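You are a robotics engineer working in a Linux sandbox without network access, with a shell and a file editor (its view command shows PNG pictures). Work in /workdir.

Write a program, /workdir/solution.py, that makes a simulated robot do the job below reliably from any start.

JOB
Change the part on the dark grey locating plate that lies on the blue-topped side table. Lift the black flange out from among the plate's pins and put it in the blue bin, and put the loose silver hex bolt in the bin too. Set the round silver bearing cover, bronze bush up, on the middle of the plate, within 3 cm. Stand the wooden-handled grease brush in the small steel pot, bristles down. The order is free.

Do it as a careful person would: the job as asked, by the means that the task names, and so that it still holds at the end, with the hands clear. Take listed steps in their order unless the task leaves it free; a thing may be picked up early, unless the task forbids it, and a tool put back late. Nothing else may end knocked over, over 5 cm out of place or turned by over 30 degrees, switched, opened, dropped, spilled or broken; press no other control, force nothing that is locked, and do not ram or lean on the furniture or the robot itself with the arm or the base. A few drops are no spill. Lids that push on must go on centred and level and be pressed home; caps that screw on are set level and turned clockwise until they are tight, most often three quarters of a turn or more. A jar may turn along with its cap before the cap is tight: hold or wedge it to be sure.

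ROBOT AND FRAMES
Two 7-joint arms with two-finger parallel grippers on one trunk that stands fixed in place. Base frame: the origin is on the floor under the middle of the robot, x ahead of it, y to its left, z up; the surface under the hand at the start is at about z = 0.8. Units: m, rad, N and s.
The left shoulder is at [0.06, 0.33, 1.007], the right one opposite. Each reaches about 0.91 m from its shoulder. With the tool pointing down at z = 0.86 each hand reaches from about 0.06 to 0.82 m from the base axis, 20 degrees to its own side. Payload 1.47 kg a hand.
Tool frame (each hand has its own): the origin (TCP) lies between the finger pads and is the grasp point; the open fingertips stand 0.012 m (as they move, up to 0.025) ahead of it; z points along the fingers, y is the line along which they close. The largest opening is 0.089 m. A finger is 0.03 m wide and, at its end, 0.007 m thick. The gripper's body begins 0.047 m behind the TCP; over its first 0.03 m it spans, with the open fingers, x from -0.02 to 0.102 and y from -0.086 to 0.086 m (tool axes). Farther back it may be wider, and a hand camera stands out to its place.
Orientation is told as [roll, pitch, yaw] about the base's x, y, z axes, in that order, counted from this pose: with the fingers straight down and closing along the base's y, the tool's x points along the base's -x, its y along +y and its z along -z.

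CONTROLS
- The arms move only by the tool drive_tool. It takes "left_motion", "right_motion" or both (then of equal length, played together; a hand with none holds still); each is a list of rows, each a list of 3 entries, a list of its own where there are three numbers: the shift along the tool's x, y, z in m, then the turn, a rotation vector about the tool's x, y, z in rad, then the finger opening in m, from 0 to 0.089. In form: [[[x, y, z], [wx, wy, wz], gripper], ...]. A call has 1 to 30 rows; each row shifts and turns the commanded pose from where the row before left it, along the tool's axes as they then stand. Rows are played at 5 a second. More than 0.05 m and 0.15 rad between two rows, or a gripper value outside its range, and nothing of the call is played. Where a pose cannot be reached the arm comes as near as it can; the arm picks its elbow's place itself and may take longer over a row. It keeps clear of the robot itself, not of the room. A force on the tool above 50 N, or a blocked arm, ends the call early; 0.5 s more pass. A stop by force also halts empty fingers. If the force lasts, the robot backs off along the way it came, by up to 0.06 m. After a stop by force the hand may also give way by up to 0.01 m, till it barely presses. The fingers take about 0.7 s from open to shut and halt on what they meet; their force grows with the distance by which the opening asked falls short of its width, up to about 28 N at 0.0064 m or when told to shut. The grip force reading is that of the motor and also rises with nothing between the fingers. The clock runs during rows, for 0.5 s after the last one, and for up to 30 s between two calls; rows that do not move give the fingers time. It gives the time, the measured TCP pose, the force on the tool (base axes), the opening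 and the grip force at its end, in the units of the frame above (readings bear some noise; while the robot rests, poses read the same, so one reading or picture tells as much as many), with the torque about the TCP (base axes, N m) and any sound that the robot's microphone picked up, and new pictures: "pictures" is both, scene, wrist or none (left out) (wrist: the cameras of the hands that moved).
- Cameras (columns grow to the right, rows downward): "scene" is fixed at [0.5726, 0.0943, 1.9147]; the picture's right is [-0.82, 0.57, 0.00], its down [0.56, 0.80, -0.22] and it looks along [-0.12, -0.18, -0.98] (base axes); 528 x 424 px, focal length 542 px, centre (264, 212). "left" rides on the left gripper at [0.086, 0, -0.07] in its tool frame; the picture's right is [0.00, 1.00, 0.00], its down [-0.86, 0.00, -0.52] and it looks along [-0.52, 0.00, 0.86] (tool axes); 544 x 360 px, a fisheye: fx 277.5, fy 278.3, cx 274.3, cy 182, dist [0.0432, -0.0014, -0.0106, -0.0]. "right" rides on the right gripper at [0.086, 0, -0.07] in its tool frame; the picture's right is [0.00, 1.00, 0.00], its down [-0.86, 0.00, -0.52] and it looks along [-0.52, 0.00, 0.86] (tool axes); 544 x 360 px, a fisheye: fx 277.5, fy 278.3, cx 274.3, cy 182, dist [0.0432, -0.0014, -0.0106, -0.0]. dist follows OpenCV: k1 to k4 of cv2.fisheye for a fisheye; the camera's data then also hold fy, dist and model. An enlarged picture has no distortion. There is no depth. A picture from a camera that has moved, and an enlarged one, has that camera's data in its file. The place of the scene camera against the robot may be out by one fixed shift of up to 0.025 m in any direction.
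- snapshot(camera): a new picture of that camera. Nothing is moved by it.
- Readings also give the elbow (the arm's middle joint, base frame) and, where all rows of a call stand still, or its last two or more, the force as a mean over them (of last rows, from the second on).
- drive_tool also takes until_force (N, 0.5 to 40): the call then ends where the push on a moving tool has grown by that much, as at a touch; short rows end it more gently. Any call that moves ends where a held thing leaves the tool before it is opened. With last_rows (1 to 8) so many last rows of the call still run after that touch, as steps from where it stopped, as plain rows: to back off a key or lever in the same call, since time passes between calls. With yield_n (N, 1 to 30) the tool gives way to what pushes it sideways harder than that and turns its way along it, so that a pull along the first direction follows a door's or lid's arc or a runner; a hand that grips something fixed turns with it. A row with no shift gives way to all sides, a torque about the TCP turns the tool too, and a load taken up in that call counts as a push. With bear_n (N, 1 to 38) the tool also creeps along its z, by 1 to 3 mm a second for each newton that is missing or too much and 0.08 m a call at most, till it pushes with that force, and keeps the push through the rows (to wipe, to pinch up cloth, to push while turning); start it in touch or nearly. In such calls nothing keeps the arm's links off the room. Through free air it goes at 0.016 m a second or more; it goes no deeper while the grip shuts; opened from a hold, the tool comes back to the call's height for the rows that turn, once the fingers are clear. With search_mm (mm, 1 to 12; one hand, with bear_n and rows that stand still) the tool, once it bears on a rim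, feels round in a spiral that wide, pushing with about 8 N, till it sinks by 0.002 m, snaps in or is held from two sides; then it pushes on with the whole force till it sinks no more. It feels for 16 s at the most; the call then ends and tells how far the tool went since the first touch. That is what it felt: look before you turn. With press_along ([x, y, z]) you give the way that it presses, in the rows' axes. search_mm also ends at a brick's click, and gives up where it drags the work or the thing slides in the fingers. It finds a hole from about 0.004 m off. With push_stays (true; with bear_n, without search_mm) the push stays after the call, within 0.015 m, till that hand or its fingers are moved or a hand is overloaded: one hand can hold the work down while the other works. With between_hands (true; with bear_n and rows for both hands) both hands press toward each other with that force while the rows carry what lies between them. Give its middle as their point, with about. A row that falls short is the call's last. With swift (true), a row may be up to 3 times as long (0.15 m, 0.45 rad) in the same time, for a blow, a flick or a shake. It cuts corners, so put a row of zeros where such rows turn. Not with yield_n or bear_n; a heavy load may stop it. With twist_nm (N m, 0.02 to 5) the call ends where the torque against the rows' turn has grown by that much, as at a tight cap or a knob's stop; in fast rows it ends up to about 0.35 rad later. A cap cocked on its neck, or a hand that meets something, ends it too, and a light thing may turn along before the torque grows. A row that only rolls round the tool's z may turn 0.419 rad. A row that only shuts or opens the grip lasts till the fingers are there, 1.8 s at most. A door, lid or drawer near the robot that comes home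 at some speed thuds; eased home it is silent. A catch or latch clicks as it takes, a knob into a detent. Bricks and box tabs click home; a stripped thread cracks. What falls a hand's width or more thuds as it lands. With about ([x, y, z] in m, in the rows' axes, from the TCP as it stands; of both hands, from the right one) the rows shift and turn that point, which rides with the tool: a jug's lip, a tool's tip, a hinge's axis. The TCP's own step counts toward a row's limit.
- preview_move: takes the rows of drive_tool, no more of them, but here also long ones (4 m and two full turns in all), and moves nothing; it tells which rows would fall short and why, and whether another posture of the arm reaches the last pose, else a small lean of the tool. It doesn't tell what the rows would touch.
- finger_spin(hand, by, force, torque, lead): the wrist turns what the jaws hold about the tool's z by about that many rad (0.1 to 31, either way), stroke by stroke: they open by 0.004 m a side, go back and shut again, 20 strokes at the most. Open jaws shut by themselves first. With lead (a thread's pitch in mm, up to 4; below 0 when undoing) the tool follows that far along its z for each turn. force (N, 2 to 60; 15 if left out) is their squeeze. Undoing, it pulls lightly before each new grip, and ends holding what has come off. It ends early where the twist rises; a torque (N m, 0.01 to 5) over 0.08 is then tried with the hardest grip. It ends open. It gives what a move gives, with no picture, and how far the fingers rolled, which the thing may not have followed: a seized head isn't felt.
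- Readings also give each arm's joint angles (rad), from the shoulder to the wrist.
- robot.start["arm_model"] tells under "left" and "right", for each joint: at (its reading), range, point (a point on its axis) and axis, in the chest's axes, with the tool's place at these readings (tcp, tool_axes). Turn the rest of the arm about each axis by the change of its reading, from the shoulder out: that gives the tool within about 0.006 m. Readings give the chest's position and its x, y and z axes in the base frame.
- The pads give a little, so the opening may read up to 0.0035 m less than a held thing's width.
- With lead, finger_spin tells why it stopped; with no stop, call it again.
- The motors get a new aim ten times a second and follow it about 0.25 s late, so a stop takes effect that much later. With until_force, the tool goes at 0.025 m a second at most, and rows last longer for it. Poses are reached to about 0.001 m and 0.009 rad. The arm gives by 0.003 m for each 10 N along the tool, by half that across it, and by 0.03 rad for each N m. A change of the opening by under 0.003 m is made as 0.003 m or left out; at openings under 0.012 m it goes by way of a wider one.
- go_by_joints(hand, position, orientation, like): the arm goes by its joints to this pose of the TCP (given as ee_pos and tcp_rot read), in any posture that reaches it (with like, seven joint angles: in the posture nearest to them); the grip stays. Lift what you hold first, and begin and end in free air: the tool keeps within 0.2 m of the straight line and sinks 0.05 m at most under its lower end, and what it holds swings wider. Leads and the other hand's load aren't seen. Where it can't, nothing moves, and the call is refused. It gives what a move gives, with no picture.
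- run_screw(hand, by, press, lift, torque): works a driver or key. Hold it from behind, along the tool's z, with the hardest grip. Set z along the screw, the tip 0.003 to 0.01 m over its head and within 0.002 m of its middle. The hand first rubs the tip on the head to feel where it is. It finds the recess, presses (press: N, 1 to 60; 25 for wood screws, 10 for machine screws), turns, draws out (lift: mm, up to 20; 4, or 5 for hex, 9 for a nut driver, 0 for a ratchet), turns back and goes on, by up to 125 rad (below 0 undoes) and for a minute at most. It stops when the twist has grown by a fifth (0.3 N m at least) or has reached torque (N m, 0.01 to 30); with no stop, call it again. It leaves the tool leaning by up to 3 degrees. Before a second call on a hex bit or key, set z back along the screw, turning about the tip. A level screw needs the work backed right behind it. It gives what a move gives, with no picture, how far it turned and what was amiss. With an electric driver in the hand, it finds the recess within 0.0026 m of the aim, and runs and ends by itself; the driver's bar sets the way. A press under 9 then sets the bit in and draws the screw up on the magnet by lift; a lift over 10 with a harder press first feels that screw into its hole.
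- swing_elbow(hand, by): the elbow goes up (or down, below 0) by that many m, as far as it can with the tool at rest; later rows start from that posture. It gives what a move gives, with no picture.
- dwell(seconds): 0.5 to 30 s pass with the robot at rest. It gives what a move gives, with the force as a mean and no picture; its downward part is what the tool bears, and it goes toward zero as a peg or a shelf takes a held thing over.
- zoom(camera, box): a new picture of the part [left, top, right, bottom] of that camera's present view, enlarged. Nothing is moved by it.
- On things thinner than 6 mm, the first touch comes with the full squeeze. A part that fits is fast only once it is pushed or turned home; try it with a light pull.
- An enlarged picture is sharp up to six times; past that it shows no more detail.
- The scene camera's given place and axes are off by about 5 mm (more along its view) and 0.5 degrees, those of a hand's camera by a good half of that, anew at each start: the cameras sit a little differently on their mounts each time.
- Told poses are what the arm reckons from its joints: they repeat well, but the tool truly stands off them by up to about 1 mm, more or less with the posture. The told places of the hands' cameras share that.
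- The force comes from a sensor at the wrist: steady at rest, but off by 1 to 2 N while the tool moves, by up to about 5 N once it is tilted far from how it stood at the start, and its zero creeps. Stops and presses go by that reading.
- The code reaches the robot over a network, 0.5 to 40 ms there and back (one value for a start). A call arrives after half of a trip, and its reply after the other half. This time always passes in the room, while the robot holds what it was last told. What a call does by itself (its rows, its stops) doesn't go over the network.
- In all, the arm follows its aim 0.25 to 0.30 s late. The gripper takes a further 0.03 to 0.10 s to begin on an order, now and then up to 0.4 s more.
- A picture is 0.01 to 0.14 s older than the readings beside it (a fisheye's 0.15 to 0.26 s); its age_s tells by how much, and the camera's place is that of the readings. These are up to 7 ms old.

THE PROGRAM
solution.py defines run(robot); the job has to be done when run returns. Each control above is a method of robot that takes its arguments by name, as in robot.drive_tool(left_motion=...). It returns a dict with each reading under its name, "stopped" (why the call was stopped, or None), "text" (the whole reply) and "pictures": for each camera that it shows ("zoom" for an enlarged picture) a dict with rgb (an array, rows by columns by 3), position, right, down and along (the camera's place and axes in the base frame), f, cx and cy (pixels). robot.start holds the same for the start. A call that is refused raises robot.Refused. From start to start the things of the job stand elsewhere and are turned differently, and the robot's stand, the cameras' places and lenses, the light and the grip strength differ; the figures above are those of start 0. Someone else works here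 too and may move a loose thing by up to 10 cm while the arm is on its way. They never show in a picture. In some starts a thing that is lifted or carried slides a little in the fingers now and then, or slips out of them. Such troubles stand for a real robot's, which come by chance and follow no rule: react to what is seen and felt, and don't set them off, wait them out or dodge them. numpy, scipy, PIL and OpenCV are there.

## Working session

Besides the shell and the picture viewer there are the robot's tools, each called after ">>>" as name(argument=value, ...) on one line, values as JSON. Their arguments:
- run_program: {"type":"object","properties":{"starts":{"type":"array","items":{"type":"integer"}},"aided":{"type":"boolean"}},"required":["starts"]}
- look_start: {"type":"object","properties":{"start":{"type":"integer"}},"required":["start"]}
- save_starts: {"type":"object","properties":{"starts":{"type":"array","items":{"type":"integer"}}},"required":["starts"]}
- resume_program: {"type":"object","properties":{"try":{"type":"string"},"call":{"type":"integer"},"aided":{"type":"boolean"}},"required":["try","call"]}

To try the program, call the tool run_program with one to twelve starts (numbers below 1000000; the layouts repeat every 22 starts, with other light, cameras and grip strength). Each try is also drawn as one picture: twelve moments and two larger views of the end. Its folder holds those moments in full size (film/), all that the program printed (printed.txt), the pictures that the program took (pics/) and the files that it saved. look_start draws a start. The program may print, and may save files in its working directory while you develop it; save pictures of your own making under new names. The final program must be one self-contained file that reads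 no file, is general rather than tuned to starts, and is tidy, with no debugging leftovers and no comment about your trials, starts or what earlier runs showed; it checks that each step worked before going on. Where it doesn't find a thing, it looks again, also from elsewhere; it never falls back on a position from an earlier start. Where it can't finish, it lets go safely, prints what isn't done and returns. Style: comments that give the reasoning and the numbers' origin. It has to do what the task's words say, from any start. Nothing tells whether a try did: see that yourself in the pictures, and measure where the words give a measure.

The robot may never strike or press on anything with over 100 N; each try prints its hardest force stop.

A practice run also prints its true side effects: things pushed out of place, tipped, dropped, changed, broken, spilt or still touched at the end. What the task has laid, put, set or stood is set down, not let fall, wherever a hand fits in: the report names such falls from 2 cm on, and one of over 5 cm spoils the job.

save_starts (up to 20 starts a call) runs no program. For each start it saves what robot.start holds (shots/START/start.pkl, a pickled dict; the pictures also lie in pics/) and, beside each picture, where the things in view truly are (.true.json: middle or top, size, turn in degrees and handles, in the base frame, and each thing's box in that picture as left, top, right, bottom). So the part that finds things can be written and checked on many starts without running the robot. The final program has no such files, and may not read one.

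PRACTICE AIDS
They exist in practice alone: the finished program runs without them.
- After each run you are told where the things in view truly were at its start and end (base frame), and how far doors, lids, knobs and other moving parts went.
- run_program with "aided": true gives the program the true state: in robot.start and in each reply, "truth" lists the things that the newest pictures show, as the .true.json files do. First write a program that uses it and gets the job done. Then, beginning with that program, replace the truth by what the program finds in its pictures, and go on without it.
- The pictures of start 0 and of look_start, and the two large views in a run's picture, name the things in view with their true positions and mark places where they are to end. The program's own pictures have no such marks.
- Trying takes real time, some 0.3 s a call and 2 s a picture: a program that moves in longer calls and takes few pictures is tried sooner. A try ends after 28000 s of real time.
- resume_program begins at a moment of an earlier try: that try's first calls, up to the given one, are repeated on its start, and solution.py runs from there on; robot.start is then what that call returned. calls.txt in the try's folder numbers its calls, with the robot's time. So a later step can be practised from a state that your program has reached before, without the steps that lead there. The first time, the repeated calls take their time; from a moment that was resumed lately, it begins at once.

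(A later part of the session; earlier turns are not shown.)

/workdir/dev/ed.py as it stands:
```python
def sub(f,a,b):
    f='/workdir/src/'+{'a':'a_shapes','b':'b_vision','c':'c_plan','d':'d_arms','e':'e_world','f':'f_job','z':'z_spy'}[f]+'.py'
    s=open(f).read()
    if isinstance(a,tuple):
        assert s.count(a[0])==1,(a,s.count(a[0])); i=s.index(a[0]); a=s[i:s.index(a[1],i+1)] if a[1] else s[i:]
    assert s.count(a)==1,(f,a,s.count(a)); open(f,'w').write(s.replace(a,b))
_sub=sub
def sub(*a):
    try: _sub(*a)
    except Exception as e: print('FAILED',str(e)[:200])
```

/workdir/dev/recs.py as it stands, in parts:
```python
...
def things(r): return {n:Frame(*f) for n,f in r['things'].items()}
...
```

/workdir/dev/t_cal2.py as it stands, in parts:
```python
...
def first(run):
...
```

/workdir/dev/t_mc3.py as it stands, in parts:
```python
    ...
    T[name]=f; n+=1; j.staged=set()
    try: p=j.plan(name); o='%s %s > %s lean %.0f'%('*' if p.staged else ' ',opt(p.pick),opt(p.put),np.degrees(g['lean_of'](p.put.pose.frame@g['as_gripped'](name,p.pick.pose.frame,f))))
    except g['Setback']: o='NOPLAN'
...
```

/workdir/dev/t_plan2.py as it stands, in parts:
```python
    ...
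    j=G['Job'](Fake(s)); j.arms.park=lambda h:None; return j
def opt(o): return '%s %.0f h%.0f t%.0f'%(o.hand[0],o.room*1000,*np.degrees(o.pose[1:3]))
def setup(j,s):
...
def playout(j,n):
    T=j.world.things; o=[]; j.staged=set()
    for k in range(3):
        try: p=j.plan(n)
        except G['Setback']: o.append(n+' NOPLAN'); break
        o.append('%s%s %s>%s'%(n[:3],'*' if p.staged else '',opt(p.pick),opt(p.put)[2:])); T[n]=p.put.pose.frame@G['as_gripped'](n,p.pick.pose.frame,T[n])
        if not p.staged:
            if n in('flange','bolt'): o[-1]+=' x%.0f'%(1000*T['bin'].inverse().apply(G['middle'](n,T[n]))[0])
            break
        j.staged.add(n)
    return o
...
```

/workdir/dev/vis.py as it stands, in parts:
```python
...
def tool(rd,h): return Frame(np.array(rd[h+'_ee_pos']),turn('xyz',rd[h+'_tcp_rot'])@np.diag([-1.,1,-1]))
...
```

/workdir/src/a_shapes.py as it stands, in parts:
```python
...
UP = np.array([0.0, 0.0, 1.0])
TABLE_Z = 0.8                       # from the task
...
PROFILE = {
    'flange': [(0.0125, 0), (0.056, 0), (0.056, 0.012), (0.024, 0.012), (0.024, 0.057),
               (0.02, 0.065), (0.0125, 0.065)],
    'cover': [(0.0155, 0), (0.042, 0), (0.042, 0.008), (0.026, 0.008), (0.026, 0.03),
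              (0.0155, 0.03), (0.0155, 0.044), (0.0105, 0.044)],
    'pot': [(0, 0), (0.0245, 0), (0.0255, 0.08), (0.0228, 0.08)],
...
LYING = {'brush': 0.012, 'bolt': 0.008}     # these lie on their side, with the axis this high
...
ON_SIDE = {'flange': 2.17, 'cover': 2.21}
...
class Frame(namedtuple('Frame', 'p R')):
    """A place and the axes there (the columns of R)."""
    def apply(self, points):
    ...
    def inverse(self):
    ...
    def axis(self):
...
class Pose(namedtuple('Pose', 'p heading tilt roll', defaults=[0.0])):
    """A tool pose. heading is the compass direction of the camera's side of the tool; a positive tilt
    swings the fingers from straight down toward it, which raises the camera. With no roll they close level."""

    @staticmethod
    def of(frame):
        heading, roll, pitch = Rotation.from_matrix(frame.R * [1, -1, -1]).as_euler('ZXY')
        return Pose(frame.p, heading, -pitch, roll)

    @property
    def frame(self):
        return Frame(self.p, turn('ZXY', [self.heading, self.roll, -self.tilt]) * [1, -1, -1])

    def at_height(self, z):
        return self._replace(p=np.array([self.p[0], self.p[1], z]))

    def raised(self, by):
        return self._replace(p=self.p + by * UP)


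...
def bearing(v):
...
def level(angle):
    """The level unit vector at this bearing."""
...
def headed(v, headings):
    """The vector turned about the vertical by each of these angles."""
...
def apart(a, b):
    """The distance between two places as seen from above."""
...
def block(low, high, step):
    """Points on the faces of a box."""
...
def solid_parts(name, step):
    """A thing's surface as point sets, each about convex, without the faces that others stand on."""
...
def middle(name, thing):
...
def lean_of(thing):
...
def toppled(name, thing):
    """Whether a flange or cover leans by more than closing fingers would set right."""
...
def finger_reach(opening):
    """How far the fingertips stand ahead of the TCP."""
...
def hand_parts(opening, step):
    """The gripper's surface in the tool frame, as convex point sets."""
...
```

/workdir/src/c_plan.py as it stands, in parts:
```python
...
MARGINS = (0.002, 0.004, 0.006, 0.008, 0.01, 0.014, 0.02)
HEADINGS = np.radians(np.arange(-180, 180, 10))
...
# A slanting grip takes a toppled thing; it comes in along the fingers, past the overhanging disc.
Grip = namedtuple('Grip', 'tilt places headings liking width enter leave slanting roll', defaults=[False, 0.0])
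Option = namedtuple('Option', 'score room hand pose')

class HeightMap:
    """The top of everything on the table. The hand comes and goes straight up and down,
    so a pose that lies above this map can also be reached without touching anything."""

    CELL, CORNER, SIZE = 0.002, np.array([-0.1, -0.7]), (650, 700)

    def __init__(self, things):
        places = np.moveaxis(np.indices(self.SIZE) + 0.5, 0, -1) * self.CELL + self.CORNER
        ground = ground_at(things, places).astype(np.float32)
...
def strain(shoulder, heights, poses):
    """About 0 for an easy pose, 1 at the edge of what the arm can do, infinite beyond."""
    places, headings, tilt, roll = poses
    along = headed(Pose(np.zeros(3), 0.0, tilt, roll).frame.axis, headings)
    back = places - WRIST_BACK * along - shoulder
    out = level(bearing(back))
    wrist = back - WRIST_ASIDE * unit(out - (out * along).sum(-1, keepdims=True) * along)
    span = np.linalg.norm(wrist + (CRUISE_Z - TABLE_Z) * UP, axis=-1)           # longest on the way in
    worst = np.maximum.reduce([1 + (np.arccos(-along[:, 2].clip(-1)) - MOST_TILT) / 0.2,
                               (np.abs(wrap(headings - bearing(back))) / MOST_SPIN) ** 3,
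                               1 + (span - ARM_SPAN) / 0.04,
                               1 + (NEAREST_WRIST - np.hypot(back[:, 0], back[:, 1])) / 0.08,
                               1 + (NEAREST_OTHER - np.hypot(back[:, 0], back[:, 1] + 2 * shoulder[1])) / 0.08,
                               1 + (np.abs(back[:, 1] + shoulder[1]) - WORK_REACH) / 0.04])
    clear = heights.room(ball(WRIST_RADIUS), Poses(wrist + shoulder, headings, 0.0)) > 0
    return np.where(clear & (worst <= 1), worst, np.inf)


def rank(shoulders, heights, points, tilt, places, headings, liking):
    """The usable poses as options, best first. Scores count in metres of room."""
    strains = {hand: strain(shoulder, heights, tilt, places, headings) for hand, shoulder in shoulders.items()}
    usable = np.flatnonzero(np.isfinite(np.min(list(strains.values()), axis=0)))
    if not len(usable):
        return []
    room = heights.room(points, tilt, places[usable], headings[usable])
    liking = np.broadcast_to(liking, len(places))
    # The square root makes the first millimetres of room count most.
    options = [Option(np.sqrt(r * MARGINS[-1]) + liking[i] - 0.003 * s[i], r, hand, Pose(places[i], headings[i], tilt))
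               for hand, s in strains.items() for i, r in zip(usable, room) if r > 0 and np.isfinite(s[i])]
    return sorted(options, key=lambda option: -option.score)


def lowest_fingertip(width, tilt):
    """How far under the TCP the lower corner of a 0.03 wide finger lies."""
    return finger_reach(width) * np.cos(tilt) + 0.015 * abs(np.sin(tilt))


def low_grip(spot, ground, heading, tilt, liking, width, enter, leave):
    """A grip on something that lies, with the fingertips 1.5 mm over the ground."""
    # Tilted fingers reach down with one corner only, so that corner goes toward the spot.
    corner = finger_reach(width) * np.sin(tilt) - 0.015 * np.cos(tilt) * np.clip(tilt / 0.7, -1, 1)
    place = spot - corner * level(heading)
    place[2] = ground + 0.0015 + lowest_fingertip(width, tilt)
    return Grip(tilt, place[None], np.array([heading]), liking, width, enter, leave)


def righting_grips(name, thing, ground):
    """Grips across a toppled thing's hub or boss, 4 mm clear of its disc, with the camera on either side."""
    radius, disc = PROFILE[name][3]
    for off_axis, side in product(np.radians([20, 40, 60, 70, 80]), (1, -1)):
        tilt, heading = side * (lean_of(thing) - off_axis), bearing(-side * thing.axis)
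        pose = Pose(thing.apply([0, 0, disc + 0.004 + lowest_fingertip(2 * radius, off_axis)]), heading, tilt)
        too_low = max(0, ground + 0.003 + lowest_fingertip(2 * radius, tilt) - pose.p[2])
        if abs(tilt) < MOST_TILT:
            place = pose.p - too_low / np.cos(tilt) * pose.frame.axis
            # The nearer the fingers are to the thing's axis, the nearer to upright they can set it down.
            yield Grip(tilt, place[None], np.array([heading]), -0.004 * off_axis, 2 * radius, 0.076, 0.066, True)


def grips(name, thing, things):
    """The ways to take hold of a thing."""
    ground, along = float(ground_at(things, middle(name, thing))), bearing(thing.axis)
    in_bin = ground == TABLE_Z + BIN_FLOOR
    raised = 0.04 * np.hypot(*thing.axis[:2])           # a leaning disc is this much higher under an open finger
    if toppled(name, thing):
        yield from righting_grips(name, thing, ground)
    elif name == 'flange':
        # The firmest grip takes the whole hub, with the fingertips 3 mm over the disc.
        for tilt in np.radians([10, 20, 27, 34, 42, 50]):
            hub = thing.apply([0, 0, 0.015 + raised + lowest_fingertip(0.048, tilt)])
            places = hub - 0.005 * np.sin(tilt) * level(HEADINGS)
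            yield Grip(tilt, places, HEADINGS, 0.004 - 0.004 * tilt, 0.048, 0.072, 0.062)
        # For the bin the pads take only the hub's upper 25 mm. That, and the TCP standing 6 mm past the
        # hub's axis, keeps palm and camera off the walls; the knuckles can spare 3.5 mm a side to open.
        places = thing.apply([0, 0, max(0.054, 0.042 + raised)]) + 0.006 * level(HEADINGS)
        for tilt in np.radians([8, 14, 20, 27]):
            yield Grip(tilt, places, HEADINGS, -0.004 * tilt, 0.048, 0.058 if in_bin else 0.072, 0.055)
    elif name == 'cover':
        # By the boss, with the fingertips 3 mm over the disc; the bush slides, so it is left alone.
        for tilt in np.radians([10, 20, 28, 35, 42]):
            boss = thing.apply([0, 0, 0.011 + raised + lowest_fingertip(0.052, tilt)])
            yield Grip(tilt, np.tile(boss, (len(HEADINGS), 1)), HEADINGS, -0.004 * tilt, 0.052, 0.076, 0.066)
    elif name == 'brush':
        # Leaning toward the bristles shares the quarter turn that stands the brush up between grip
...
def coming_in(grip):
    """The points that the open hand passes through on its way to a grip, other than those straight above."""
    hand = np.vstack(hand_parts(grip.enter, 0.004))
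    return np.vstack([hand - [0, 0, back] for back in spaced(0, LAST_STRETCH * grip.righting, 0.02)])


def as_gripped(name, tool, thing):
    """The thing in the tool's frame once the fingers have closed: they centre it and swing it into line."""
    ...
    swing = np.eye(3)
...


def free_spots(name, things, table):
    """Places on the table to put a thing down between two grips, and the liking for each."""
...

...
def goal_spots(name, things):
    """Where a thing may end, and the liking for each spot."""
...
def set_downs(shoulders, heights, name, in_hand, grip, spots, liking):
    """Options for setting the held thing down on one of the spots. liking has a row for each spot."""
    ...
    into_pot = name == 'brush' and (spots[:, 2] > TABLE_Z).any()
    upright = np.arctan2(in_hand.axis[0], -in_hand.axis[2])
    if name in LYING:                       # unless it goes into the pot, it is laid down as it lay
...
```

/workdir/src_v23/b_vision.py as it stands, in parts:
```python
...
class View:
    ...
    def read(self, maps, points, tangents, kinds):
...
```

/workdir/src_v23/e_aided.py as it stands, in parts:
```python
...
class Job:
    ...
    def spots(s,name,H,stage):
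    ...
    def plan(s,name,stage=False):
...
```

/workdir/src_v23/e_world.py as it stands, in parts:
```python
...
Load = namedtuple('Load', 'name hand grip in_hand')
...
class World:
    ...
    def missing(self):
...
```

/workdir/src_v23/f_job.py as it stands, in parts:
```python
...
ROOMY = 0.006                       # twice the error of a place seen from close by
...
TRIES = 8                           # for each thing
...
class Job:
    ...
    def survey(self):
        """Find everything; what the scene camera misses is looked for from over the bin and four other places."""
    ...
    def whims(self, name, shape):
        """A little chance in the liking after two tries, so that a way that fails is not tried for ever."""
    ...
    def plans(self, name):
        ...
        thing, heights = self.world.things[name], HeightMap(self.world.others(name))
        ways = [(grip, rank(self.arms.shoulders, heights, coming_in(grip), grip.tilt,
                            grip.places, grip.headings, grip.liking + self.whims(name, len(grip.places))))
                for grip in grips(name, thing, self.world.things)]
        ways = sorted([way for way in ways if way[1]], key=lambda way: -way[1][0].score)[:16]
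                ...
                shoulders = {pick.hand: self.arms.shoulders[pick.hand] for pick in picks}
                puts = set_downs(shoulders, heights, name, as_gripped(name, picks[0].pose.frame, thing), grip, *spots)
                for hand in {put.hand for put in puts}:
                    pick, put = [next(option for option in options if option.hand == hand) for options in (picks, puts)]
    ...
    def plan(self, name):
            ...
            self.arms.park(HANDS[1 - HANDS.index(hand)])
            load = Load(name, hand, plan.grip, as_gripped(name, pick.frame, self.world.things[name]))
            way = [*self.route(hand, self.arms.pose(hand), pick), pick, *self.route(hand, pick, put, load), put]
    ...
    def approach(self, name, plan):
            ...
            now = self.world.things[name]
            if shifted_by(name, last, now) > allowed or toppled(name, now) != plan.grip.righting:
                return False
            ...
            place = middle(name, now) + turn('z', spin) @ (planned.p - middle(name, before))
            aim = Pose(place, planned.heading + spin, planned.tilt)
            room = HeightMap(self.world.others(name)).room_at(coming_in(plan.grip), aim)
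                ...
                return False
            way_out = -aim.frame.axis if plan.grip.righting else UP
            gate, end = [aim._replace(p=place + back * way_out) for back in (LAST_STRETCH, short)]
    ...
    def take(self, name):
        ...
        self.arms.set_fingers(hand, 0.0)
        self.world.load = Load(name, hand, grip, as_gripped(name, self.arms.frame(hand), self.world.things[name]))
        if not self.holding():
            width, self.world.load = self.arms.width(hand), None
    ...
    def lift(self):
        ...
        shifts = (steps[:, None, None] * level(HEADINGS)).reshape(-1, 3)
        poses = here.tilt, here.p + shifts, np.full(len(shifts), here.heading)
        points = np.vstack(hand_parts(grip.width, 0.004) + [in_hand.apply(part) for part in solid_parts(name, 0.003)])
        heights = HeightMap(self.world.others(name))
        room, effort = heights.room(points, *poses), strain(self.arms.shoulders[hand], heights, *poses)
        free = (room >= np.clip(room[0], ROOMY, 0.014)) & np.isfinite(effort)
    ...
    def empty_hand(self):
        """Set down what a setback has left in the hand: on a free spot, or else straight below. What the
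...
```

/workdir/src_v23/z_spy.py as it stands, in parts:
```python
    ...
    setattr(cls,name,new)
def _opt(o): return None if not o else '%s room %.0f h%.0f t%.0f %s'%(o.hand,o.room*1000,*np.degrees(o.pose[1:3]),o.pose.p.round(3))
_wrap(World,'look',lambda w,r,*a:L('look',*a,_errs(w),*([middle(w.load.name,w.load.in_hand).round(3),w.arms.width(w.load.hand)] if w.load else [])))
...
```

```bash
cd /workdir/dev && python - <<'E'
from ed import sub
sub('a','''    swings the fingers from straight down toward it, which raises the camera. With no roll they close level."""
''','''    swings the fingers from straight down toward it, which raises the camera. With no roll they close level.
    In planning, p and heading may be arrays: many poses that lean alike."""
''')
sub('c',"""Grip = namedtuple('Grip', 'tilt places headings liking width enter leave slanting roll', defaults=[False, 0.0])""","""Grip = namedtuple('Grip', 'poses liking width enter leave slanting', defaults=[False])""")
sub('c','Poses(wrist','Pose(wrist')
sub('c','''class HeightMap:''','''def only(pose):
    """The family of this one pose."""
    return pose._replace(p=pose.p[None], heading=np.array([pose.heading]))


class HeightMap:''')
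sub('c',("def rank(","def lowest_fingertip"),'''def rank(shoulders, heights, points, poses, liking):
    """The usable poses as options, best first. Scores count in metres of room."""
    def among(which):
        return poses._replace(p=poses.p[which], heading=poses.heading[which])

    strains = {hand: strain(shoulder, heights, poses) for hand, shoulder in shoulders.items()}
    usable = np.flatnonzero(np.isfinite(np.min(list(strains.values()), axis=0)))
    if not len(usable):
        return []
    room, liking = heights.room(points, among(usable)), np.broadcast_to(liking, len(poses.p))
    # The square root makes the first millimetres of room count most.
    options = [Option(np.sqrt(r * MARGINS[-1]) + liking[i] - 0.003 * s[i], r, hand, among(i))
               for hand, s in strains.items() for i, r in zip(usable, room) if r > 0 and np.isfinite(s[i])]
    return sorted(options, key=lambda option: -option.score)


''')
sub('c',"Grip(tilt, place[None], np.array([heading]), liking, width, enter, leave)","Grip(only(Pose(place, heading, tilt)), liking, width, enter, leave)")
sub('c',"Grip(tilt, place[None], np.array([heading]), -0.004 * off_axis,","Grip(only(Pose(place, heading, tilt)), -0.004 * off_axis,")
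sub('c',"Grip(tilt, places, HEADINGS, 0.004 -","Grip(Pose(places, HEADINGS, tilt), 0.004 -")
sub('c',"Grip(tilt, places, HEADINGS, -0.004","Grip(Pose(places, HEADINGS, tilt), -0.004")
sub('c',"Grip(tilt, np.tile(boss, (len(HEADINGS), 1)), HEADINGS, ","Grip(Pose(np.tile(boss, (len(HEADINGS), 1)), HEADINGS, tilt), ")
sub('c','''def grips(name, thing, things):''','''def rim_grips(flange):
    """Grips on the raised edge of a toppled flange's disc, with the fingertips 4 mm clear of the hub."""
    hub, disc = PROFILE['flange'][3]
    for tilt, side in product(np.radians([-30, -15, 0, 15, 30, 40]), (1, -1)):
        heading, roll = bearing(flange.axis) + side * np.pi / 2, side * (lean_of(flange) - np.pi / 2)
        pose = Pose(flange.apply([0, 0, disc / 2]), heading, tilt, roll)
        place = pose.frame.apply([0, 0, -hub - 0.004 - finger_reach(disc)])
        # The more the hand tilts, the more the weight twists the pads. Opened wide, they can leave straight up.
        yield Grip(only(pose._replace(p=place)), -0.006 * abs(tilt), disc, 0.044, 0.066, True)


def grips(name, thing, things):''')
sub('c','''        yield from righting_grips(name, thing, ground)
''','''        yield from righting_grips(name, thing, ground)
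        if name == 'flange':                # unlike the cover, it may end on its side
            yield from rim_grips(thing)
''')
sub('c','grip.righting, 0.02','grip.slanting, 0.02')
sub('c',("def as_gripped(","def free_spots"),'''def endwise(in_hand):
    """Whether the pads close along the thing's axis rather than across it."""
    return abs(in_hand.axis[1]) > 0.9


def as_gripped(name, grip, tool, thing):
    """The thing in the tool's frame once the fingers have closed: they centre it and swing it into line."""
    in_hand = tool.inverse() @ thing
    line = in_hand.axis * ([0, 1, 0] if endwise(in_hand) else [1, 0, 1])
    swing = Rotation.align_vectors(line, in_hand.axis)[0].as_matrix()
    centre = in_hand.apply([0, 0, grip.width / 2]) if endwise(in_hand) else middle(name, in_hand)
    return Frame(centre * [1, 0, 1] - swing @ centre, swing) @ in_hand


''')
sub('c',("    upright = np.arctan2(in_hand.axis[0]",None),'''    tilt, roll, upright = grip.poses.tilt, 0.0, np.arctan2(in_hand.axis[0], -in_hand.axis[2])
    if name in LYING:                       # unless it goes into the pot, it is laid down as it lay
        tilt = upright if into_pot else tilt
    elif endwise(in_hand):                  # held by its rim, it is laid on its side
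        roll = np.sign(in_hand.axis[1]) * (ON_SIDE[name] - np.pi / 2)
    elif grip.slanting:
        # Beyond these tilts the camera or the wrist would meet the table. Let go, the thing rocks the rest of the way.
        tilt = np.clip(upright, -0.85, 1.0)
    else:
        # After a slide it is turned back upright, but by 0.2 at most: beyond that it
        # hangs loosely, would only swing back, and rights itself as it lands.
        tilt = np.clip(upright, tilt - 0.2, tilt + 0.2)
    load = in_hand.apply(np.vstack(solid_parts(name, 0.003)))
    tilted = Pose(np.zeros(3), 0.0, tilt, roll).frame
    foot = tilted.apply(middle(name, in_hand))
    foot[2] = tilted.apply(load)[:, 2].min()
    poses = Pose((spots[:, None] - headed(foot, HEADINGS)).reshape(-1, 3), np.tile(HEADINGS, len(spots)), tilt, roll)
    points = np.vstack(hand_parts(grip.leave, 0.004) + ([] if into_pot else [load]))
    if name == 'brush' and not into_pot:        # bristles away from the robot suit the next grip
        liking = liking - 0.008 * np.sign(in_hand.axis[0]) * np.cos(HEADINGS)
    return rank(shoulders, heights, points, poses, np.broadcast_to(liking, (len(spots), len(HEADINGS))).ravel())
''')
sub('f','''        ways = [(grip, rank(self.arms.shoulders, heights, coming_in(grip), grip.tilt,
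                            grip.places, grip.headings, grip.liking + self.whims(name, len(grip.places))))
''','''        ways = [(grip, rank(self.arms.shoulders, heights, coming_in(grip), grip.poses,
                            grip.liking + self.whims(name, len(grip.poses.p))))
''')
sub('f','''                puts = set_downs(shoulders, heights, name, as_gripped(name, picks[0].pose.frame, thing), grip, *spots)
''','''                in_hand = as_gripped(name, grip, picks[0].pose.frame, thing)
                puts = set_downs(shoulders, heights, name, in_hand, grip, *spots)
''')
sub('f','as_gripped(name, pick.frame,','as_gripped(name, plan.grip, pick.frame,')
sub('f','toppled(name, now) != plan.grip.righting','toppled(name, now) != toppled(name, before)')
sub('f','aim = Pose(place, planned.heading + spin, planned.tilt)','aim = planned._replace(p=place, heading=planned.heading + spin)')
sub('f','if plan.grip.righting else UP','if plan.grip.slanting else UP')
sub('f','''        self.world.load = Load(name, hand, grip, as_gripped(name, self.arms.frame(hand), self.world.things[name]))
''','''        self.world.load = Load(name, hand, grip, as_gripped(name, grip, self.arms.frame(hand), self.world.things[name]))
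''')
sub('f','poses = here.tilt, here.p + shifts, np.full(len(shifts), here.heading)','poses = here._replace(p=here.p + shifts, heading=np.full(len(shifts), here.heading))')
sub('f','heights.room(points, *poses), strain(self.arms.shoulders[hand], heights, *poses)','heights.room(points, poses), strain(self.arms.shoulders[hand], heights, poses)')
E
grep -n 'righting\|grip\.tilt\|\.places\|\.headings' ../src/*.py
sed -i "s/\['as_gripped'\](n,/['as_gripped'](n,p.grip,/; s/\['as_gripped'\](name,/['as_gripped'](name,p.grip,/; s/h%.0f t%.0f'%(o.hand\[0\],o.room\*1000,\*np.degrees(o.pose\[1:3\]))/h%.0f t%.0f r%.0f'%(o.hand[0],o.room*1000,*np.degrees(o.pose[1:]))/" t_plan2.py t_mc3.py
sed -i "s/h%.0f t%.0f %s'%(o.hand,o.room\*1000,\*np.degrees(o.pose\[1:3\])/h%.0f t%.0f r%.0f %s'%(o.hand,o.room*1000,*np.degrees(o.pose[1:])/" ../src/z_spy.py
(python t_plan2.py > /tmp/p2.txt 2>&1 &) ; python t_mc3.py 1 | sort | cut -c1-130; head -6 /tmp/p2.txt
```

```text
../src/c_plan.py:128:def righting_grips(name, thing, ground):
../src/c_plan.py:158:        yield from righting_grips(name, thing, ground)
cover [ 0.36 -0.11] yaw -88 gap 0   r 20 h92 t47 r0 > r 20 h-130 t-49 r0 lean 31
cover [ 0.39 -0.04] yaw -172 gap 0 NOPLAN
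cover [ 0.39 -0.05] yaw -85 gap 0 NOPLAN
cover [ 0.44 -0.18] yaw 78 gap 0 NOPLAN
cover [ 0.45 -0.02] yaw -178 gap 0 NOPLAN
cover [ 0.48 -0.08] yaw 79 gap 0 NOPLAN
cover [ 0.49 -0.02] yaw 13 gap 0 NOPLAN
cover [ 0.5  -0.09] yaw -78 gap 0   r 20 h102 t57 r0 > r 20 h-130 t-49 r0 lean 21
cover [ 0.52 -0.08] yaw -39 gap 0   r 20 h141 t57 r0 > r 10 h-100 t-49 r0 lean 21
cover [ 0.54 -0.02] yaw 84 gap 0 * l 10 h-96 t47 r0 > l 20 h50 t-49 r0 lean 31
cover [ 0.55 -0.13] yaw 120 gap 0 NOPLAN
cover [ 0.55 -0.17] yaw 169 gap 0   r 14 h-11 t67 r0 > r 20 h-130 t-49 r0 lean 11
cover [ 0.56 -0.08] yaw 21 gap 0 NOPLAN
cover [ 0.59 -0.  ] yaw -41 gap 0 NOPLAN
cover [ 0.61 -0.07] yaw -100 gap 0   r 10 h80 t67 r0 > r 20 h-130 t-49 r0 lean 11
cover [ 0.73 -0.11] yaw 112 gap 0 NOPLAN
cover [ 0.75 -0.13] yaw -105 gap 0   r 20 h75 t67 r0 > r 20 h-130 t-49 r0 lean 11
cover [0.5  0.07] yaw -41 gap 0   r 4 h139 t57 r0 > r 20 h-130 t-49 r0 lean 21
cover [0.58 0.02] yaw -92 gap 0   r 14 h88 t47 r0 > r 20 h-130 t-49 r0 lean 31
cover [0.76 0.06] yaw 47 gap 0 NOPLAN
flange [ 0.38 -0.13] yaw -156 gap 0   l 20 h-66 t0 r34 > l 10 h-40 t0 r34 lean 124
flange [ 0.41 -0.06] yaw 117 gap 0   r 20 h27 t0 r-34 > r 10 h150 t0 r-34 lean 124
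flange [ 0.41 -0.07] yaw -48 gap 0   r 20 h42 t15 r34 > r 14 h50 t15 r34 lean 124
flange [ 0.41 -0.08] yaw 90 gap 0   l 20 h-0 t15 r-34 > l 10 h-30 t15 r-34 lean 124
flange [ 0.42 -0.05] yaw 163 gap 0   l 20 h253 t0 r34 > l 10 h90 t0 r34 lean 124
flange [ 0.43 -0.08] yaw 8 gap 0   r 20 h-82 t0 r-34 > r 10 h130 t0 r-34 lean 124
flange [ 0.43 -0.13] yaw -163 gap 0   l 20 h-73 t15 r34 > l 14 h-30 t15 r34 lean 124
flange [ 0.44 -0.06] yaw -151 gap 0   l 20 h-61 t0 r34 > l 10 h-50 t0 r34 lean 124
flange [ 0.45 -0.12] yaw 63 gap 0   l 20 h-27 t-15 r-34 > l 10 h110 t-15 r-34 lean 124
flange [ 0.46 -0.11] yaw 15 gap 0   r 14 h105 t15 r34 > r 10 h-20 t15 r34 lean 124
flange [ 0.7  -0.14] yaw 119 gap 0   l 14 h29 t15 r-34 > l 10 h-130 t15 r-34 lean 124
flange [ 0.7 -0.1] yaw -10 gap 0 NOPLAN
flange [ 0.71 -0.19] yaw 146 gap 0   r 20 h56 t0 r-34 > r 10 h90 t0 r-34 lean 124
flange [ 0.73 -0.08] yaw 1 gap 0 NOPLAN
flange [ 0.77 -0.1 ] yaw -71 gap 0 * r 20 h19 t30 r34 > r 20 h10 t30 r34 lean 124
flange [ 0.79 -0.05] yaw -109 gap 0   r 20 h-19 t15 r34 > r 10 h-10 t15 r34 lean 124
flange [ 0.81 -0.13] yaw -120 gap 0   r 20 h-30 t15 r34 > r 10 h-20 t15 r34 lean 124
flange [0.5  0.04] yaw -120 gap 0   l 10 h-30 t0 r34 > l 10 h-20 t0 r34 lean 124
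flange [0.52 0.06] yaw -0 gap 0   l 20 h-90 t40 r-34 > l 10 h-80 t40 r-34 lean 124
flange [0.64 0.05] yaw 168 gap 0 NOPLAN
```

```bash
cd /workdir/dev && python - <<'E'
from ed import sub
sub('c',('def rim_grips(','        place = pose.frame.apply([0, 0, -hub'),'''def rim_grips(name, thing):
    """Grips on the raised edge of a toppled thing's disc, with the fingertips 4 mm clear of its hub or boss."""
    hub, disc = PROFILE[name][3]
    for tilt, side in product(np.radians([-30, -15, 0, 15, 30, 40]), (1, -1)):
        heading, roll = bearing(thing.axis) + side * np.pi / 2, side * (lean_of(thing) - np.pi / 2)
        pose = Pose(thing.apply([0, 0, disc / 2]), heading, tilt, roll)
''')
sub('c','''        if name == 'flange':                # unlike the cover, it may end on its side
            yield from rim_grips(thing)
''','''        yield from rim_grips(name, thing)
''')
sub('c','''    if not len(spots):
        return []
    into_pot = name == 'brush' and (spots[:, 2] > TABLE_Z).any()
''','''    final = (spots[:, 2] > TABLE_Z).any()
    into_pot = final and name == 'brush'
    if not len(spots) or (final and name == 'cover' and endwise(in_hand)):      # only the flange may end on its side
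        return []
''')
sub('c','''    if name == 'brush' and not into_pot:        # bristles away from the robot suit the next grip
        liking = liking - 0.008 * np.sign(in_hand.axis[0]) * np.cos(HEADINGS)
''','''    if not final and name != 'bolt':        # handle, hub or boss toward the robot suits the next grip
        liking = liking - 0.008 * headed(tilted.R @ in_hand.axis, HEADINGS)[:, 0]
''')
E
python t_mc3.py 1 | sort | cut -c1-130 | grep cover; cat /tmp/p2.txt | cut -c1-190
```

```text
cover [ 0.36 -0.11] yaw -88 gap 0   r 20 h92 t47 r0 > r 20 h-130 t-49 r0 lean 31
cover [ 0.39 -0.04] yaw -172 gap 0 * l 20 h-82 t0 r37 > l 20 h-90 t0 r37 lean 127
cover [ 0.39 -0.05] yaw -85 gap 0 * r 20 h5 t0 r37 > r 20 h-60 t0 r37 lean 127
cover [ 0.44 -0.18] yaw 78 gap 0 * r 10 h-12 t40 r-37 > r 20 h80 t40 r-37 lean 127
cover [ 0.45 -0.02] yaw -178 gap 0 * l 14 h-88 t0 r37 > l 20 h-90 t0 r37 lean 127
cover [ 0.48 -0.08] yaw 79 gap 0 * l 20 h-11 t-30 r-37 > l 20 h20 t-30 r-37 lean 127
cover [ 0.49 -0.02] yaw 13 gap 0 * l 8 h-77 t15 r-37 > l 20 h60 t15 r-37 lean 127
cover [ 0.5  -0.09] yaw -78 gap 0   r 20 h102 t57 r0 > r 20 h-130 t-49 r0 lean 21
cover [ 0.52 -0.08] yaw -39 gap 0   r 20 h141 t57 r0 > r 10 h-100 t-49 r0 lean 21
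cover [ 0.54 -0.02] yaw 84 gap 0 * l 20 h-6 t0 r-37 > l 20 h70 t0 r-37 lean 127
cover [ 0.55 -0.13] yaw 120 gap 0 * r 20 h30 t15 r-37 > r 20 h90 t15 r-37 lean 127
cover [ 0.55 -0.17] yaw 169 gap 0   r 14 h-11 t67 r0 > r 20 h-130 t-49 r0 lean 11
cover [ 0.56 -0.08] yaw 21 gap 0 NOPLAN
cover [ 0.59 -0.  ] yaw -41 gap 0 * r 20 h49 t15 r37 > r 20 h-60 t15 r37 lean 127
cover [ 0.61 -0.07] yaw -100 gap 0   r 10 h80 t67 r0 > r 20 h-130 t-49 r0 lean 11
cover [ 0.73 -0.11] yaw 112 gap 0 * r 20 h22 t40 r-37 > r 20 h90 t40 r-37 lean 127
cover [ 0.75 -0.13] yaw -105 gap 0   r 20 h75 t67 r0 > r 20 h-130 t-49 r0 lean 11
cover [0.5  0.07] yaw -41 gap 0 * r 20 h49 t0 r37 > r 20 h-70 t0 r37 lean 127
cover [0.58 0.02] yaw -92 gap 0   r 14 h88 t47 r0 > r 20 h-130 t-49 r0 lean 31
cover [0.76 0.06] yaw 47 gap 0 * l 20 h-43 t40 r-37 > l 20 h70 t40 r-37 lean 127
```

```bash
cd /workdir/dev && pkill -f t_plan2.py; python - <<'E'
s=open('t_mc3.py').read()
i=s.index('    try: p=j.plan'); 
s=s[:i]+"""    if name=='cover': T.pop('bolt')
    o=playout(j,name)+(playout(j,'bolt') if name=='flange' else [])
    print(name[:3],f.p[:2].round(2),'yaw %.0f'%np.degrees(yaw),' | '.join(o).replace(' r0',''),flush=True)
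"""
open('t_mc4.py','w').write(s)
E
python -u t_plan2.py > /tmp/p2.txt 2>&1 & python t_mc4.py 2 | sort | cut -c1-170; wait; sed 's/ r0//g' /tmp/p2.txt | cut -c1-150
```

```text
cov [ 0.4  -0.03] yaw 84 cov* r 20 h-6 t0 r-37>20 h90 t0 r-37 | cov r 20 h180 t-47>14 h40 t57
cov [ 0.48 -0.01] yaw -84 cov* r 14 h6 t-30 r37>20 h-70 t-30 r37 | cov* r 20 h-70 t-30 r37>20 h-70 t-30 r37 | cov* r 20 h-70 t-30 r37>20 h-70 t-30 r37
cov [ 0.51 -0.01] yaw -125 cov* l 20 h-35 t0 r37>20 h-70 t0 r37 | cov* l 20 h-70 t0 r37>20 h-70 t0 r37 | cov* l 20 h-70 t0 r37>20 h-70 t0 r37
cov [ 0.51 -0.15] yaw 89 cov* r 20 h-1 t15 r-37>20 h90 t15 r-37 | cov r 20 h180 t-47>14 h40 t57
cov [ 0.52 -0.13] yaw 140 cov r 10 h-40 t47>20 h-130 t-49
cov [ 0.53 -0.11] yaw 111 cov* r 20 h21 t0 r-37>20 h70 t0 r-37 | cov* r 14 h70 t15 r-37>20 h90 t15 r-37 | cov* l 20 h270 t-15 r37>20 h-80 t-15 r37
cov [ 0.56 -0.09] yaw -101 cov* l 20 h-11 t30 r37>20 h-90 t30 r37 | cov r 20 h0 t67>20 h-130 t-49
cov [ 0.68 -0.12] yaw -176 cov r 20 h4 t47>10 h-100 t-49
cov [ 0.68 -0.13] yaw 85 cov* r 14 h-5 t40 r-37>20 h90 t40 r-37 | cov r 6 h-0 t47>10 h-100 t-49
cov [ 0.68 -0.14] yaw 69 cov* l 10 h-21 t15 r-37>20 h60 t15 r-37 | cov r 20 h-30 t67>20 h-130 t-49
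cov [ 0.69 -0.06] yaw 57 cov* l 14 h-33 t30 r-37>20 h60 t30 r-37 | cov* l 20 h240 t-15 r37>20 h-90 t-15 r37 | cov* l 20 h-90 t0 r37>20 h-90 t0 r37
cov [ 0.69 -0.13] yaw 162 cov* r 20 h72 t0 r-37>20 h100 t0 r-37 | cov r 20 h10 t67>20 h-130 t-49
cov [ 0.7  -0.12] yaw -121 cov r 20 h59 t67>20 h-130 t-49
cov [ 0.75 -0.15] yaw -71 cov* r 20 h19 t30 r37>20 h-60 t30 r37 | cov r 20 h30 t47>20 h-130 t-49
cov [0.36 0.  ] yaw -126 cov r 20 h54 t47>20 h-130 t-49
cov [0.51 0.05] yaw 51 cov* l 14 h-39 t0 r-37>20 h80 t0 r-37 | cov r 20 h-10 t67>20 h-130 t-49
cov [0.52 0.07] yaw 43 cover NOPLAN
cov [0.57 0.07] yaw -113 cov* l 20 h-23 t30 r37>20 h-60 t30 r37 | cov r 20 h30 t57>20 h-130 t-49
cov [0.65 0.03] yaw -113 cov* l 20 h-23 t30 r37>20 h-40 t30 r37 | cov r 20 h50 t47>20 h-130 t-49
cov [0.76 0.05] yaw -179 cov* l 20 h-89 t15 r37>20 h-100 t15 r37 | cov* l 20 h80 t-15 r-37>20 h70 t-15 r-37 | cov* l 20 h70 t-15 r-37>20 h70 t-15 r-37
fla [ 0.39 -0.08] yaw -33 fla r 20 h57 t0 r34>10 h-20 t0 r34 x-30 | bol r 20 h180 t0>8 h50 t0 x42
fla [ 0.39 -0.09] yaw 102 fla r 20 h12 t0 r-34>10 h90 t0 r-34 x30 | bol r 20 h180 t0>10 h170 t0 x-70
fla [ 0.46 -0.09] yaw 45 fla l 20 h-45 t15 r-34>14 h-30 t15 r-34 x-30 | bol l 20 h360 t0>6 h70 t0 x63
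fla [ 0.47 -0.09] yaw -178 fla l 20 h-88 t0 r34>10 h-20 t0 r34 x30 | bol l 20 h360 t0>10 h-80 t0 x-70
fla [ 0.5  -0.08] yaw -123 fla l 20 h-33 t15 r34>10 h110 t15 r34 x30 | bol l 20 h360 t0>10 h0 t0 x-70
fla [ 0.53 -0.1 ] yaw 36 fla l 20 h-54 t15 r-34>10 h-100 t15 r-34 x30 | bol l 20 h180 t0>10 h-10 t0 x-70
fla [ 0.55 -0.06] yaw -87 fla r 20 h3 t0 r34>10 h-80 t0 r34 x-30 | bol l 20 h180 t0>8 h0 t0 x42
fla [ 0.58 -0.07] yaw -111 fla l 20 h-21 t15 r34>10 h90 t15 r34 x30 | bol l 20 h180 t0>10 h-10 t0 x-70
fla [ 0.59 -0.15] yaw 118 fla r 8 h28 t0 r-34>10 h150 t0 r-34 x30 | bol l 20 h180 t0>10 h-100 t0 x-70
fla [ 0.64 -0.01] yaw -149 fla r 20 h-59 t-15 r34>10 h-40 t-15 r34 x30 | bol l 20 h180 t0>10 h-100 t0 x-70
fla [ 0.72 -0.13] yaw -175 fla r 20 h-265 t15 r-34>14 h130 t15 r-34 x30 | bol l 20 h360 t0>10 h-120 t0 x-70
fla [ 0.72 -0.2 ] yaw 132 fla r 20 h42 t0 r-34>10 h110 t0 r-34 x-30 | bol l 20 h180 t0>8 h10 t0 x42
fla [ 0.75 -0.08] yaw 54 fla* l 10 h-36 t40 r-34>20 h70 t40 r-34 | fla r 20 h70 t15 r-34>10 h80 t15 r-34 x30 | bol r 20 h360 t0>10 h150 t0 x-56
fla [ 0.77 -0.09] yaw 137 fla l 20 h47 t15 r-34>14 h-80 t15 r-34 x22 | bol l 20 h360 t0>10 h10 t0 x-70
fla [0.45 0.01] yaw -3 fla l 20 h-93 t15 r-34>10 h-30 t15 r-34 x30 | bol l 20 h360 t0>10 h40 t0 x-56
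fla [0.47 0.01] yaw -71 fla r 20 h19 t15 r34>14 h-30 t15 r34 x30 | bol l 8 h210 t-10>8 h-140 t-10 x-77
fla [0.55 0.04] yaw -125 fla l 20 h-35 t15 r34>10 h-20 t15 r34 x-30 | bol r 20 h180 t0>8 h60 t0 x42
fla [0.56 0.12] yaw -87 fla l 20 h3 t0 r34>10 h-80 t0 r34 x30 | bol r 20 h180 t0>10 h170 t0 x-70
fla [0.58 0.12] yaw -137 fla l 20 h-47 t-15 r34>10 h-40 t-15 r34 x-30 | bol r 20 h180 t0>8 h50 t0 x42
fla [0.59 0.11] yaw -160 fla l 20 h-70 t-15 r34>10 h-30 t-15 r34 x-30 | bol l 10 h210 t-10>6 h60 t-10 x42
0 fla* r 20 h0 t27>20 h80 t27 | fla r 20 h30 t8>8 h40 t8 x38 | bol* l 6 h270 t-5>20 h-50 t-5 | bol r 20 h25 t0>10 h10 t0 x-70 7s
1 fla* r 20 h0 t27>20 h30 t27 | fla l 20 h-40 t8>8 h30 t8 x38 | bol l 20 h360 t0>10 h-80 t0 x-70 5s
2 fla* r 14 h50 t50>20 h70 t50 | fla l 20 h-20 t14>8 h-40 t14 x30 | bol l 14 h360 t0>10 h0 t0 x-70 4s
3 fla* r 20 h0 t27>20 h120 t27 | fla r 20 h30 t8>8 h20 t8 x38 | bol l 20 h360 t0>10 h40 t0 x-56 4s
4 fla* r 20 h0 t27>20 h30 t27 | fla l 20 h-40 t8>8 h-30 t8 x30 | bol l 20 h360 t0>10 h0 t0 x-70 5s
5 fla r 20 h20 t14>8 h90 t14 x30 | bol l 8 h210 t-10>8 h40 t-10 x-77 4s
6 fla r 20 h20 t14>6 h50 t14 x30 | bol l 20 h360 t0>10 h0 t0 x-70 4s
7 fla r 20 h20 t14>8 h10 t14 x38 | bol r 20 h360 t0>10 h50 t0 x-70 4s
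8 fla* r 20 h0 t27>20 h40 t27 | fla l 20 h-30 t8>8 h-30 t8 x30 | bol l 20 h360 t0>10 h10 t0 x-70 5s
9 fla* r 14 h50 t50>20 h40 t50 | fla r 20 h20 t8>8 h20 t8 x22 | bol l 20 h180 t0>10 h-110 t0 x-70 4s
10 incomplete
11 fla* r 20 h0 t27>20 h30 t27 | fla l 20 h-40 t8>8 h0 t8 x38 | bol l 20 h360 t0>10 h-30 t0 x-70 5s
12 fla r 20 h20 t20>6 h30 t20 x30 | bol r 20 h360 t0>10 h60 t0 x-70 4s
13 fla* r 20 h0 t27>20 h60 t27 | fla r 20 h20 t8>8 h50 t8 x30 | bol l 20 h180 t0>10 h-10 t0 x-70 4s
14 fla r 20 h20 t14>8 h100 t14 x38 | bol l 20 h360 t0>10 h-30 t0 x-70 4s
15 fla r 20 h20 t20>6 h110 t20 x22 | bol l 20 h360 t0>10 h50 t0 x-70 4s
16 fla* r 20 h0 t27>20 h40 t27 | fla l 20 h-30 t8>8 h-60 t8 x38 | bol r 20 h390 t30>6 h70 t30 x-77 5s
17 fla* r 20 h0 t27>20 h20 t27 | fla l 20 h-40 t8>8 h-40 t8 x30 | bol l 20 h180 t0>10 h10 t0 x-70 4s
18 fla* r 14 h50 t42>20 h40 t42 | fla l 20 h-40 t8>8 h-50 t8 x38 | bol l 20 h360 t0>10 h-20 t0 x-56 4s
19 fla* r 20 h0 t27>20 h60 t27 | fla l 20 h-30 t8>8 h-40 t8 x38 | bol l 20 h180 t0>10 h-10 t0 x-70 4s
20 fla* r 14 h50 t42>20 h70 t42 | fla l 20 h-10 t8>8 h-50 t8 x30 | bol* l 14 h270 t-30>20 h80 t-30 | bol l 14 h-10 t0>10 h-10 t0 x-70 7s
21 fla* r 20 h10 t20>20 h40 t20 | fla l 20 h-40 t8>8 h-40 t8 x38 | bol l 20 h360 t0>10 h0 t0 x-70 5s
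```

```bash
cd /workdir/dev && python - <<'E'
from ed import sub
sub('c',("    elif name == 'cover':\n        # By the boss","    elif name == 'brush':"),'''    elif name in ('cover', 'pot'):
        # The cover by its boss, with the fingertips 3 mm over the disc; the bush slides, so it is left alone.
        # The pot, which is just as wide, by its upper 30 mm.
        for tilt in np.radians([10, 20, 28, 35, 42]):
            place = thing.apply([0, 0, (0.05 if name == 'pot' else 0.011) + raised + lowest_fingertip(0.052, tilt)])
            yield Grip(Pose(np.tile(place, (len(HEADINGS), 1)), HEADINGS, tilt), -0.004 * tilt, 0.052, 0.076, 0.066)
''')
sub('c','''def goal_spots(name, things):
    """Where a thing may end, and the liking for each spot."""
''','''def goal_spots(name, things, pot_home):
    """Where a thing may end, and the liking for each spot."""
    if name == 'pot':
        offsets = block((-0.02, -0.02, 0), (0.02, 0.02, 0), 0.01)
        return pot_home.p + offsets, -0.2 * np.linalg.norm(offsets, axis=1)
''')
sub('e','''        if target and not found[target]:''','''        if not found.get(target, True):''')
sub('f','''GOALS = {'flange': 'bin', 'bolt': 'bin', 'cover': 'plate', 'brush': 'pot'}''','''# The pot is only handled if a falling part has pushed it out of its place.
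GOALS = {'flange': 'bin', 'bolt': 'bin', 'cover': 'plate', 'pot': 'table', 'brush': 'pot'}''')
sub('f','''        self.staged = set()
''','''        self.staged, self.pot_home = set(), None
''')
sub('f','''    def at_goal(self, name):
        things = self.world.things
''','''    def mind_the_pot(self):
        """After a setback with a heavy part in hand: if the pot has moved meanwhile, remember where it belongs."""
        before, now = self.world.last_seen.get('pot'), self.world.things.get('pot')
        if before and now and apart(before.p, now.p) > 2 * ROOMY:
            self.pot_home = self.pot_home or before

    def at_goal(self, name):
        things = self.world.things
        if name == 'pot':                   # the task allows 5 cm
            return not self.pot_home or (name in things and apart(things[name].p, self.pot_home.p) < 0.035)
''')
sub('f','''        spots, liking = free_spots(name, others, self.world.table) if staged else goal_spots(name, others)
''','''        spots, liking = (free_spots(name, others, self.world.table) if staged else
                         goal_spots(name, others, self.pot_home))
''')
sub('f','''            if name not in things or GOALS[name] not in things:
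                self.tries[name] += TRIES // 3''','''            if {name, GOALS[name]} & set(self.world.missing()):
                self.tries[name] += TRIES // 3''')
sub('f','''            try:
                self.empty_hand()
                self.survey()
''','''            try:
                heavy = self.world.load and self.world.load.name in ON_SIDE
                self.empty_hand()
                self.survey()
                if heavy:
                    self.mind_the_pot()
''')
sub('z','''_run=run
''','''_init=Job.__init__
def _init2(j,r):
    _init(j,r)
    if r.start.get('time_s',0)>1 and POT_HOME: j.pot_home=Frame(np.array(POT_HOME),np.eye(3))
Job.__init__=_init2
POT_HOME=[.541,-.055,.8]
_run=run
''')
E
grep -n "tries.get" ../src/f_job.py; cd .. && ./build.sh && python dev/lint.py; ./build.sh z_spy.py
```

```text
98:            if all(self.tries.get(name, 0) >= TRIES for name in world.missing()):
1675 ../solution.py
long []
blank runs [] trailing 0
1755 ../solution.py
```

>>> run_program(starts=[157], aided=true)

```text
start 157: the program ran to its end; ended at 519 s after 289 calls; force stops 0; side effects: none; picture: runs/024_start157/film.png
truly, at the start (base frame, m): dark drive flange middle [0.78, -0.05, 0.846], turned -90.0 degrees; parts bin middle [0.45, 0.208, 0.862], turned 153.0 degrees; hex bolt middle [0.376, -0.007, 0.807], turned -90.0 degrees; bearing cover middle [0.585, -0.181, 0.815], turned -57.0 degrees; dark locating plate middle [0.78, -0.05, 0.846], turned -90.0 degrees; grease brush middle [0.36, -0.155, 0.811], turned -90.0 degrees; brush pot top [0.541, -0.055, 0.804], turned 85.0 degrees; brush pot middle [0.541, -0.055, 0.84], turned 85.0 degrees; bronze bush of cover one middle [0.585, -0.181, 0.834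], slid to 0.0 (shut 0.0, open 0.014)
truly, at the end (base frame, m): dark drive flange middle [0.433, 0.174, 0.836], turned 5.0 degrees; parts bin middle [0.414, 0.142, 0.862], turned 153.0 degrees; hex bolt middle [0.384, 0.079, 0.811], turned 158.0 degrees; bearing cover middle [0.78, -0.049, 0.829], turned -26.0 degrees; dark locating plate middle [0.78, -0.05, 0.846], turned -90.0 degrees; grease brush middle [0.542, -0.054, 0.886], turned -37.0 degrees; brush pot top [0.541, -0.055, 0.804], turned 85.0 degrees
truly, parts that move: bronze bush of cover one slides from 0 (shut) to 14 (open) mm: 0 at the start, 0 to 0 on the way, 0 at the end
Setback: stopped in row 7 (right hand): the held thing left the tool
Setback: stopped in row 1 (left hand): the held thing left the tool
Setback: the flange slipped out of the fingers
Setback: stopped in row 9 (left hand): the held thing left the tool
Setback: the flange slipped out of the fingers
Setback: stopped in row 10 (left hand): the held thing left the tool
Setback: stopped in row 8 (right hand): the held thing left the tool
Setback: the fingers closed to 0.018 m instead of 0.010 m
```

>>> resume_program(try="023_start157", call=79, aided=true)

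```text
start 157: the program ran to its end; ended at 439 s after 162 calls; force stops 0; side effects: none; picture: runs/025_start157/film.png
truly, at the start (base frame, m): dark drive flange middle [0.78, -0.05, 0.846], turned -90.0 degrees; parts bin middle [0.45, 0.208, 0.862], turned 153.0 degrees; hex bolt middle [0.376, -0.007, 0.807], turned -90.0 degrees; bearing cover middle [0.585, -0.181, 0.815], turned -57.0 degrees; dark locating plate middle [0.78, -0.05, 0.846], turned -90.0 degrees; grease brush middle [0.36, -0.155, 0.811], turned -90.0 degrees; brush pot top [0.541, -0.055, 0.804], turned 85.0 degrees; brush pot middle [0.541, -0.055, 0.84], turned 85.0 degrees; bronze bush of cover one middle [0.585, -0.181, 0.834], slid to 0.0 (shut 0.0, open 0.014)
truly, at the end (base frame, m): dark drive flange middle [0.433, 0.186, 0.839], turned 175.0 degrees; parts bin middle [0.444, 0.211, 0.862], turned 152.0 degrees; hex bolt middle [0.468, 0.247, 0.811], turned -22.0 degrees; bearing cover middle [0.783, -0.05, 0.829], turned -67.0 degrees; dark locating plate middle [0.782, -0.051, 0.846], turned -90.0 degrees; grease brush middle [0.511, -0.07, 0.886], turned 137.0 degrees; brush pot top [0.518, -0.064, 0.804], turned 81.0 degrees
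truly, parts that move: bronze bush of cover one slides from 0 (shut) to 14 (open) mm: 0 at the start, 0 to 0 on the way, 0 at the end
Setback: stopped in row 5 (right hand): the held thing left the tool
```

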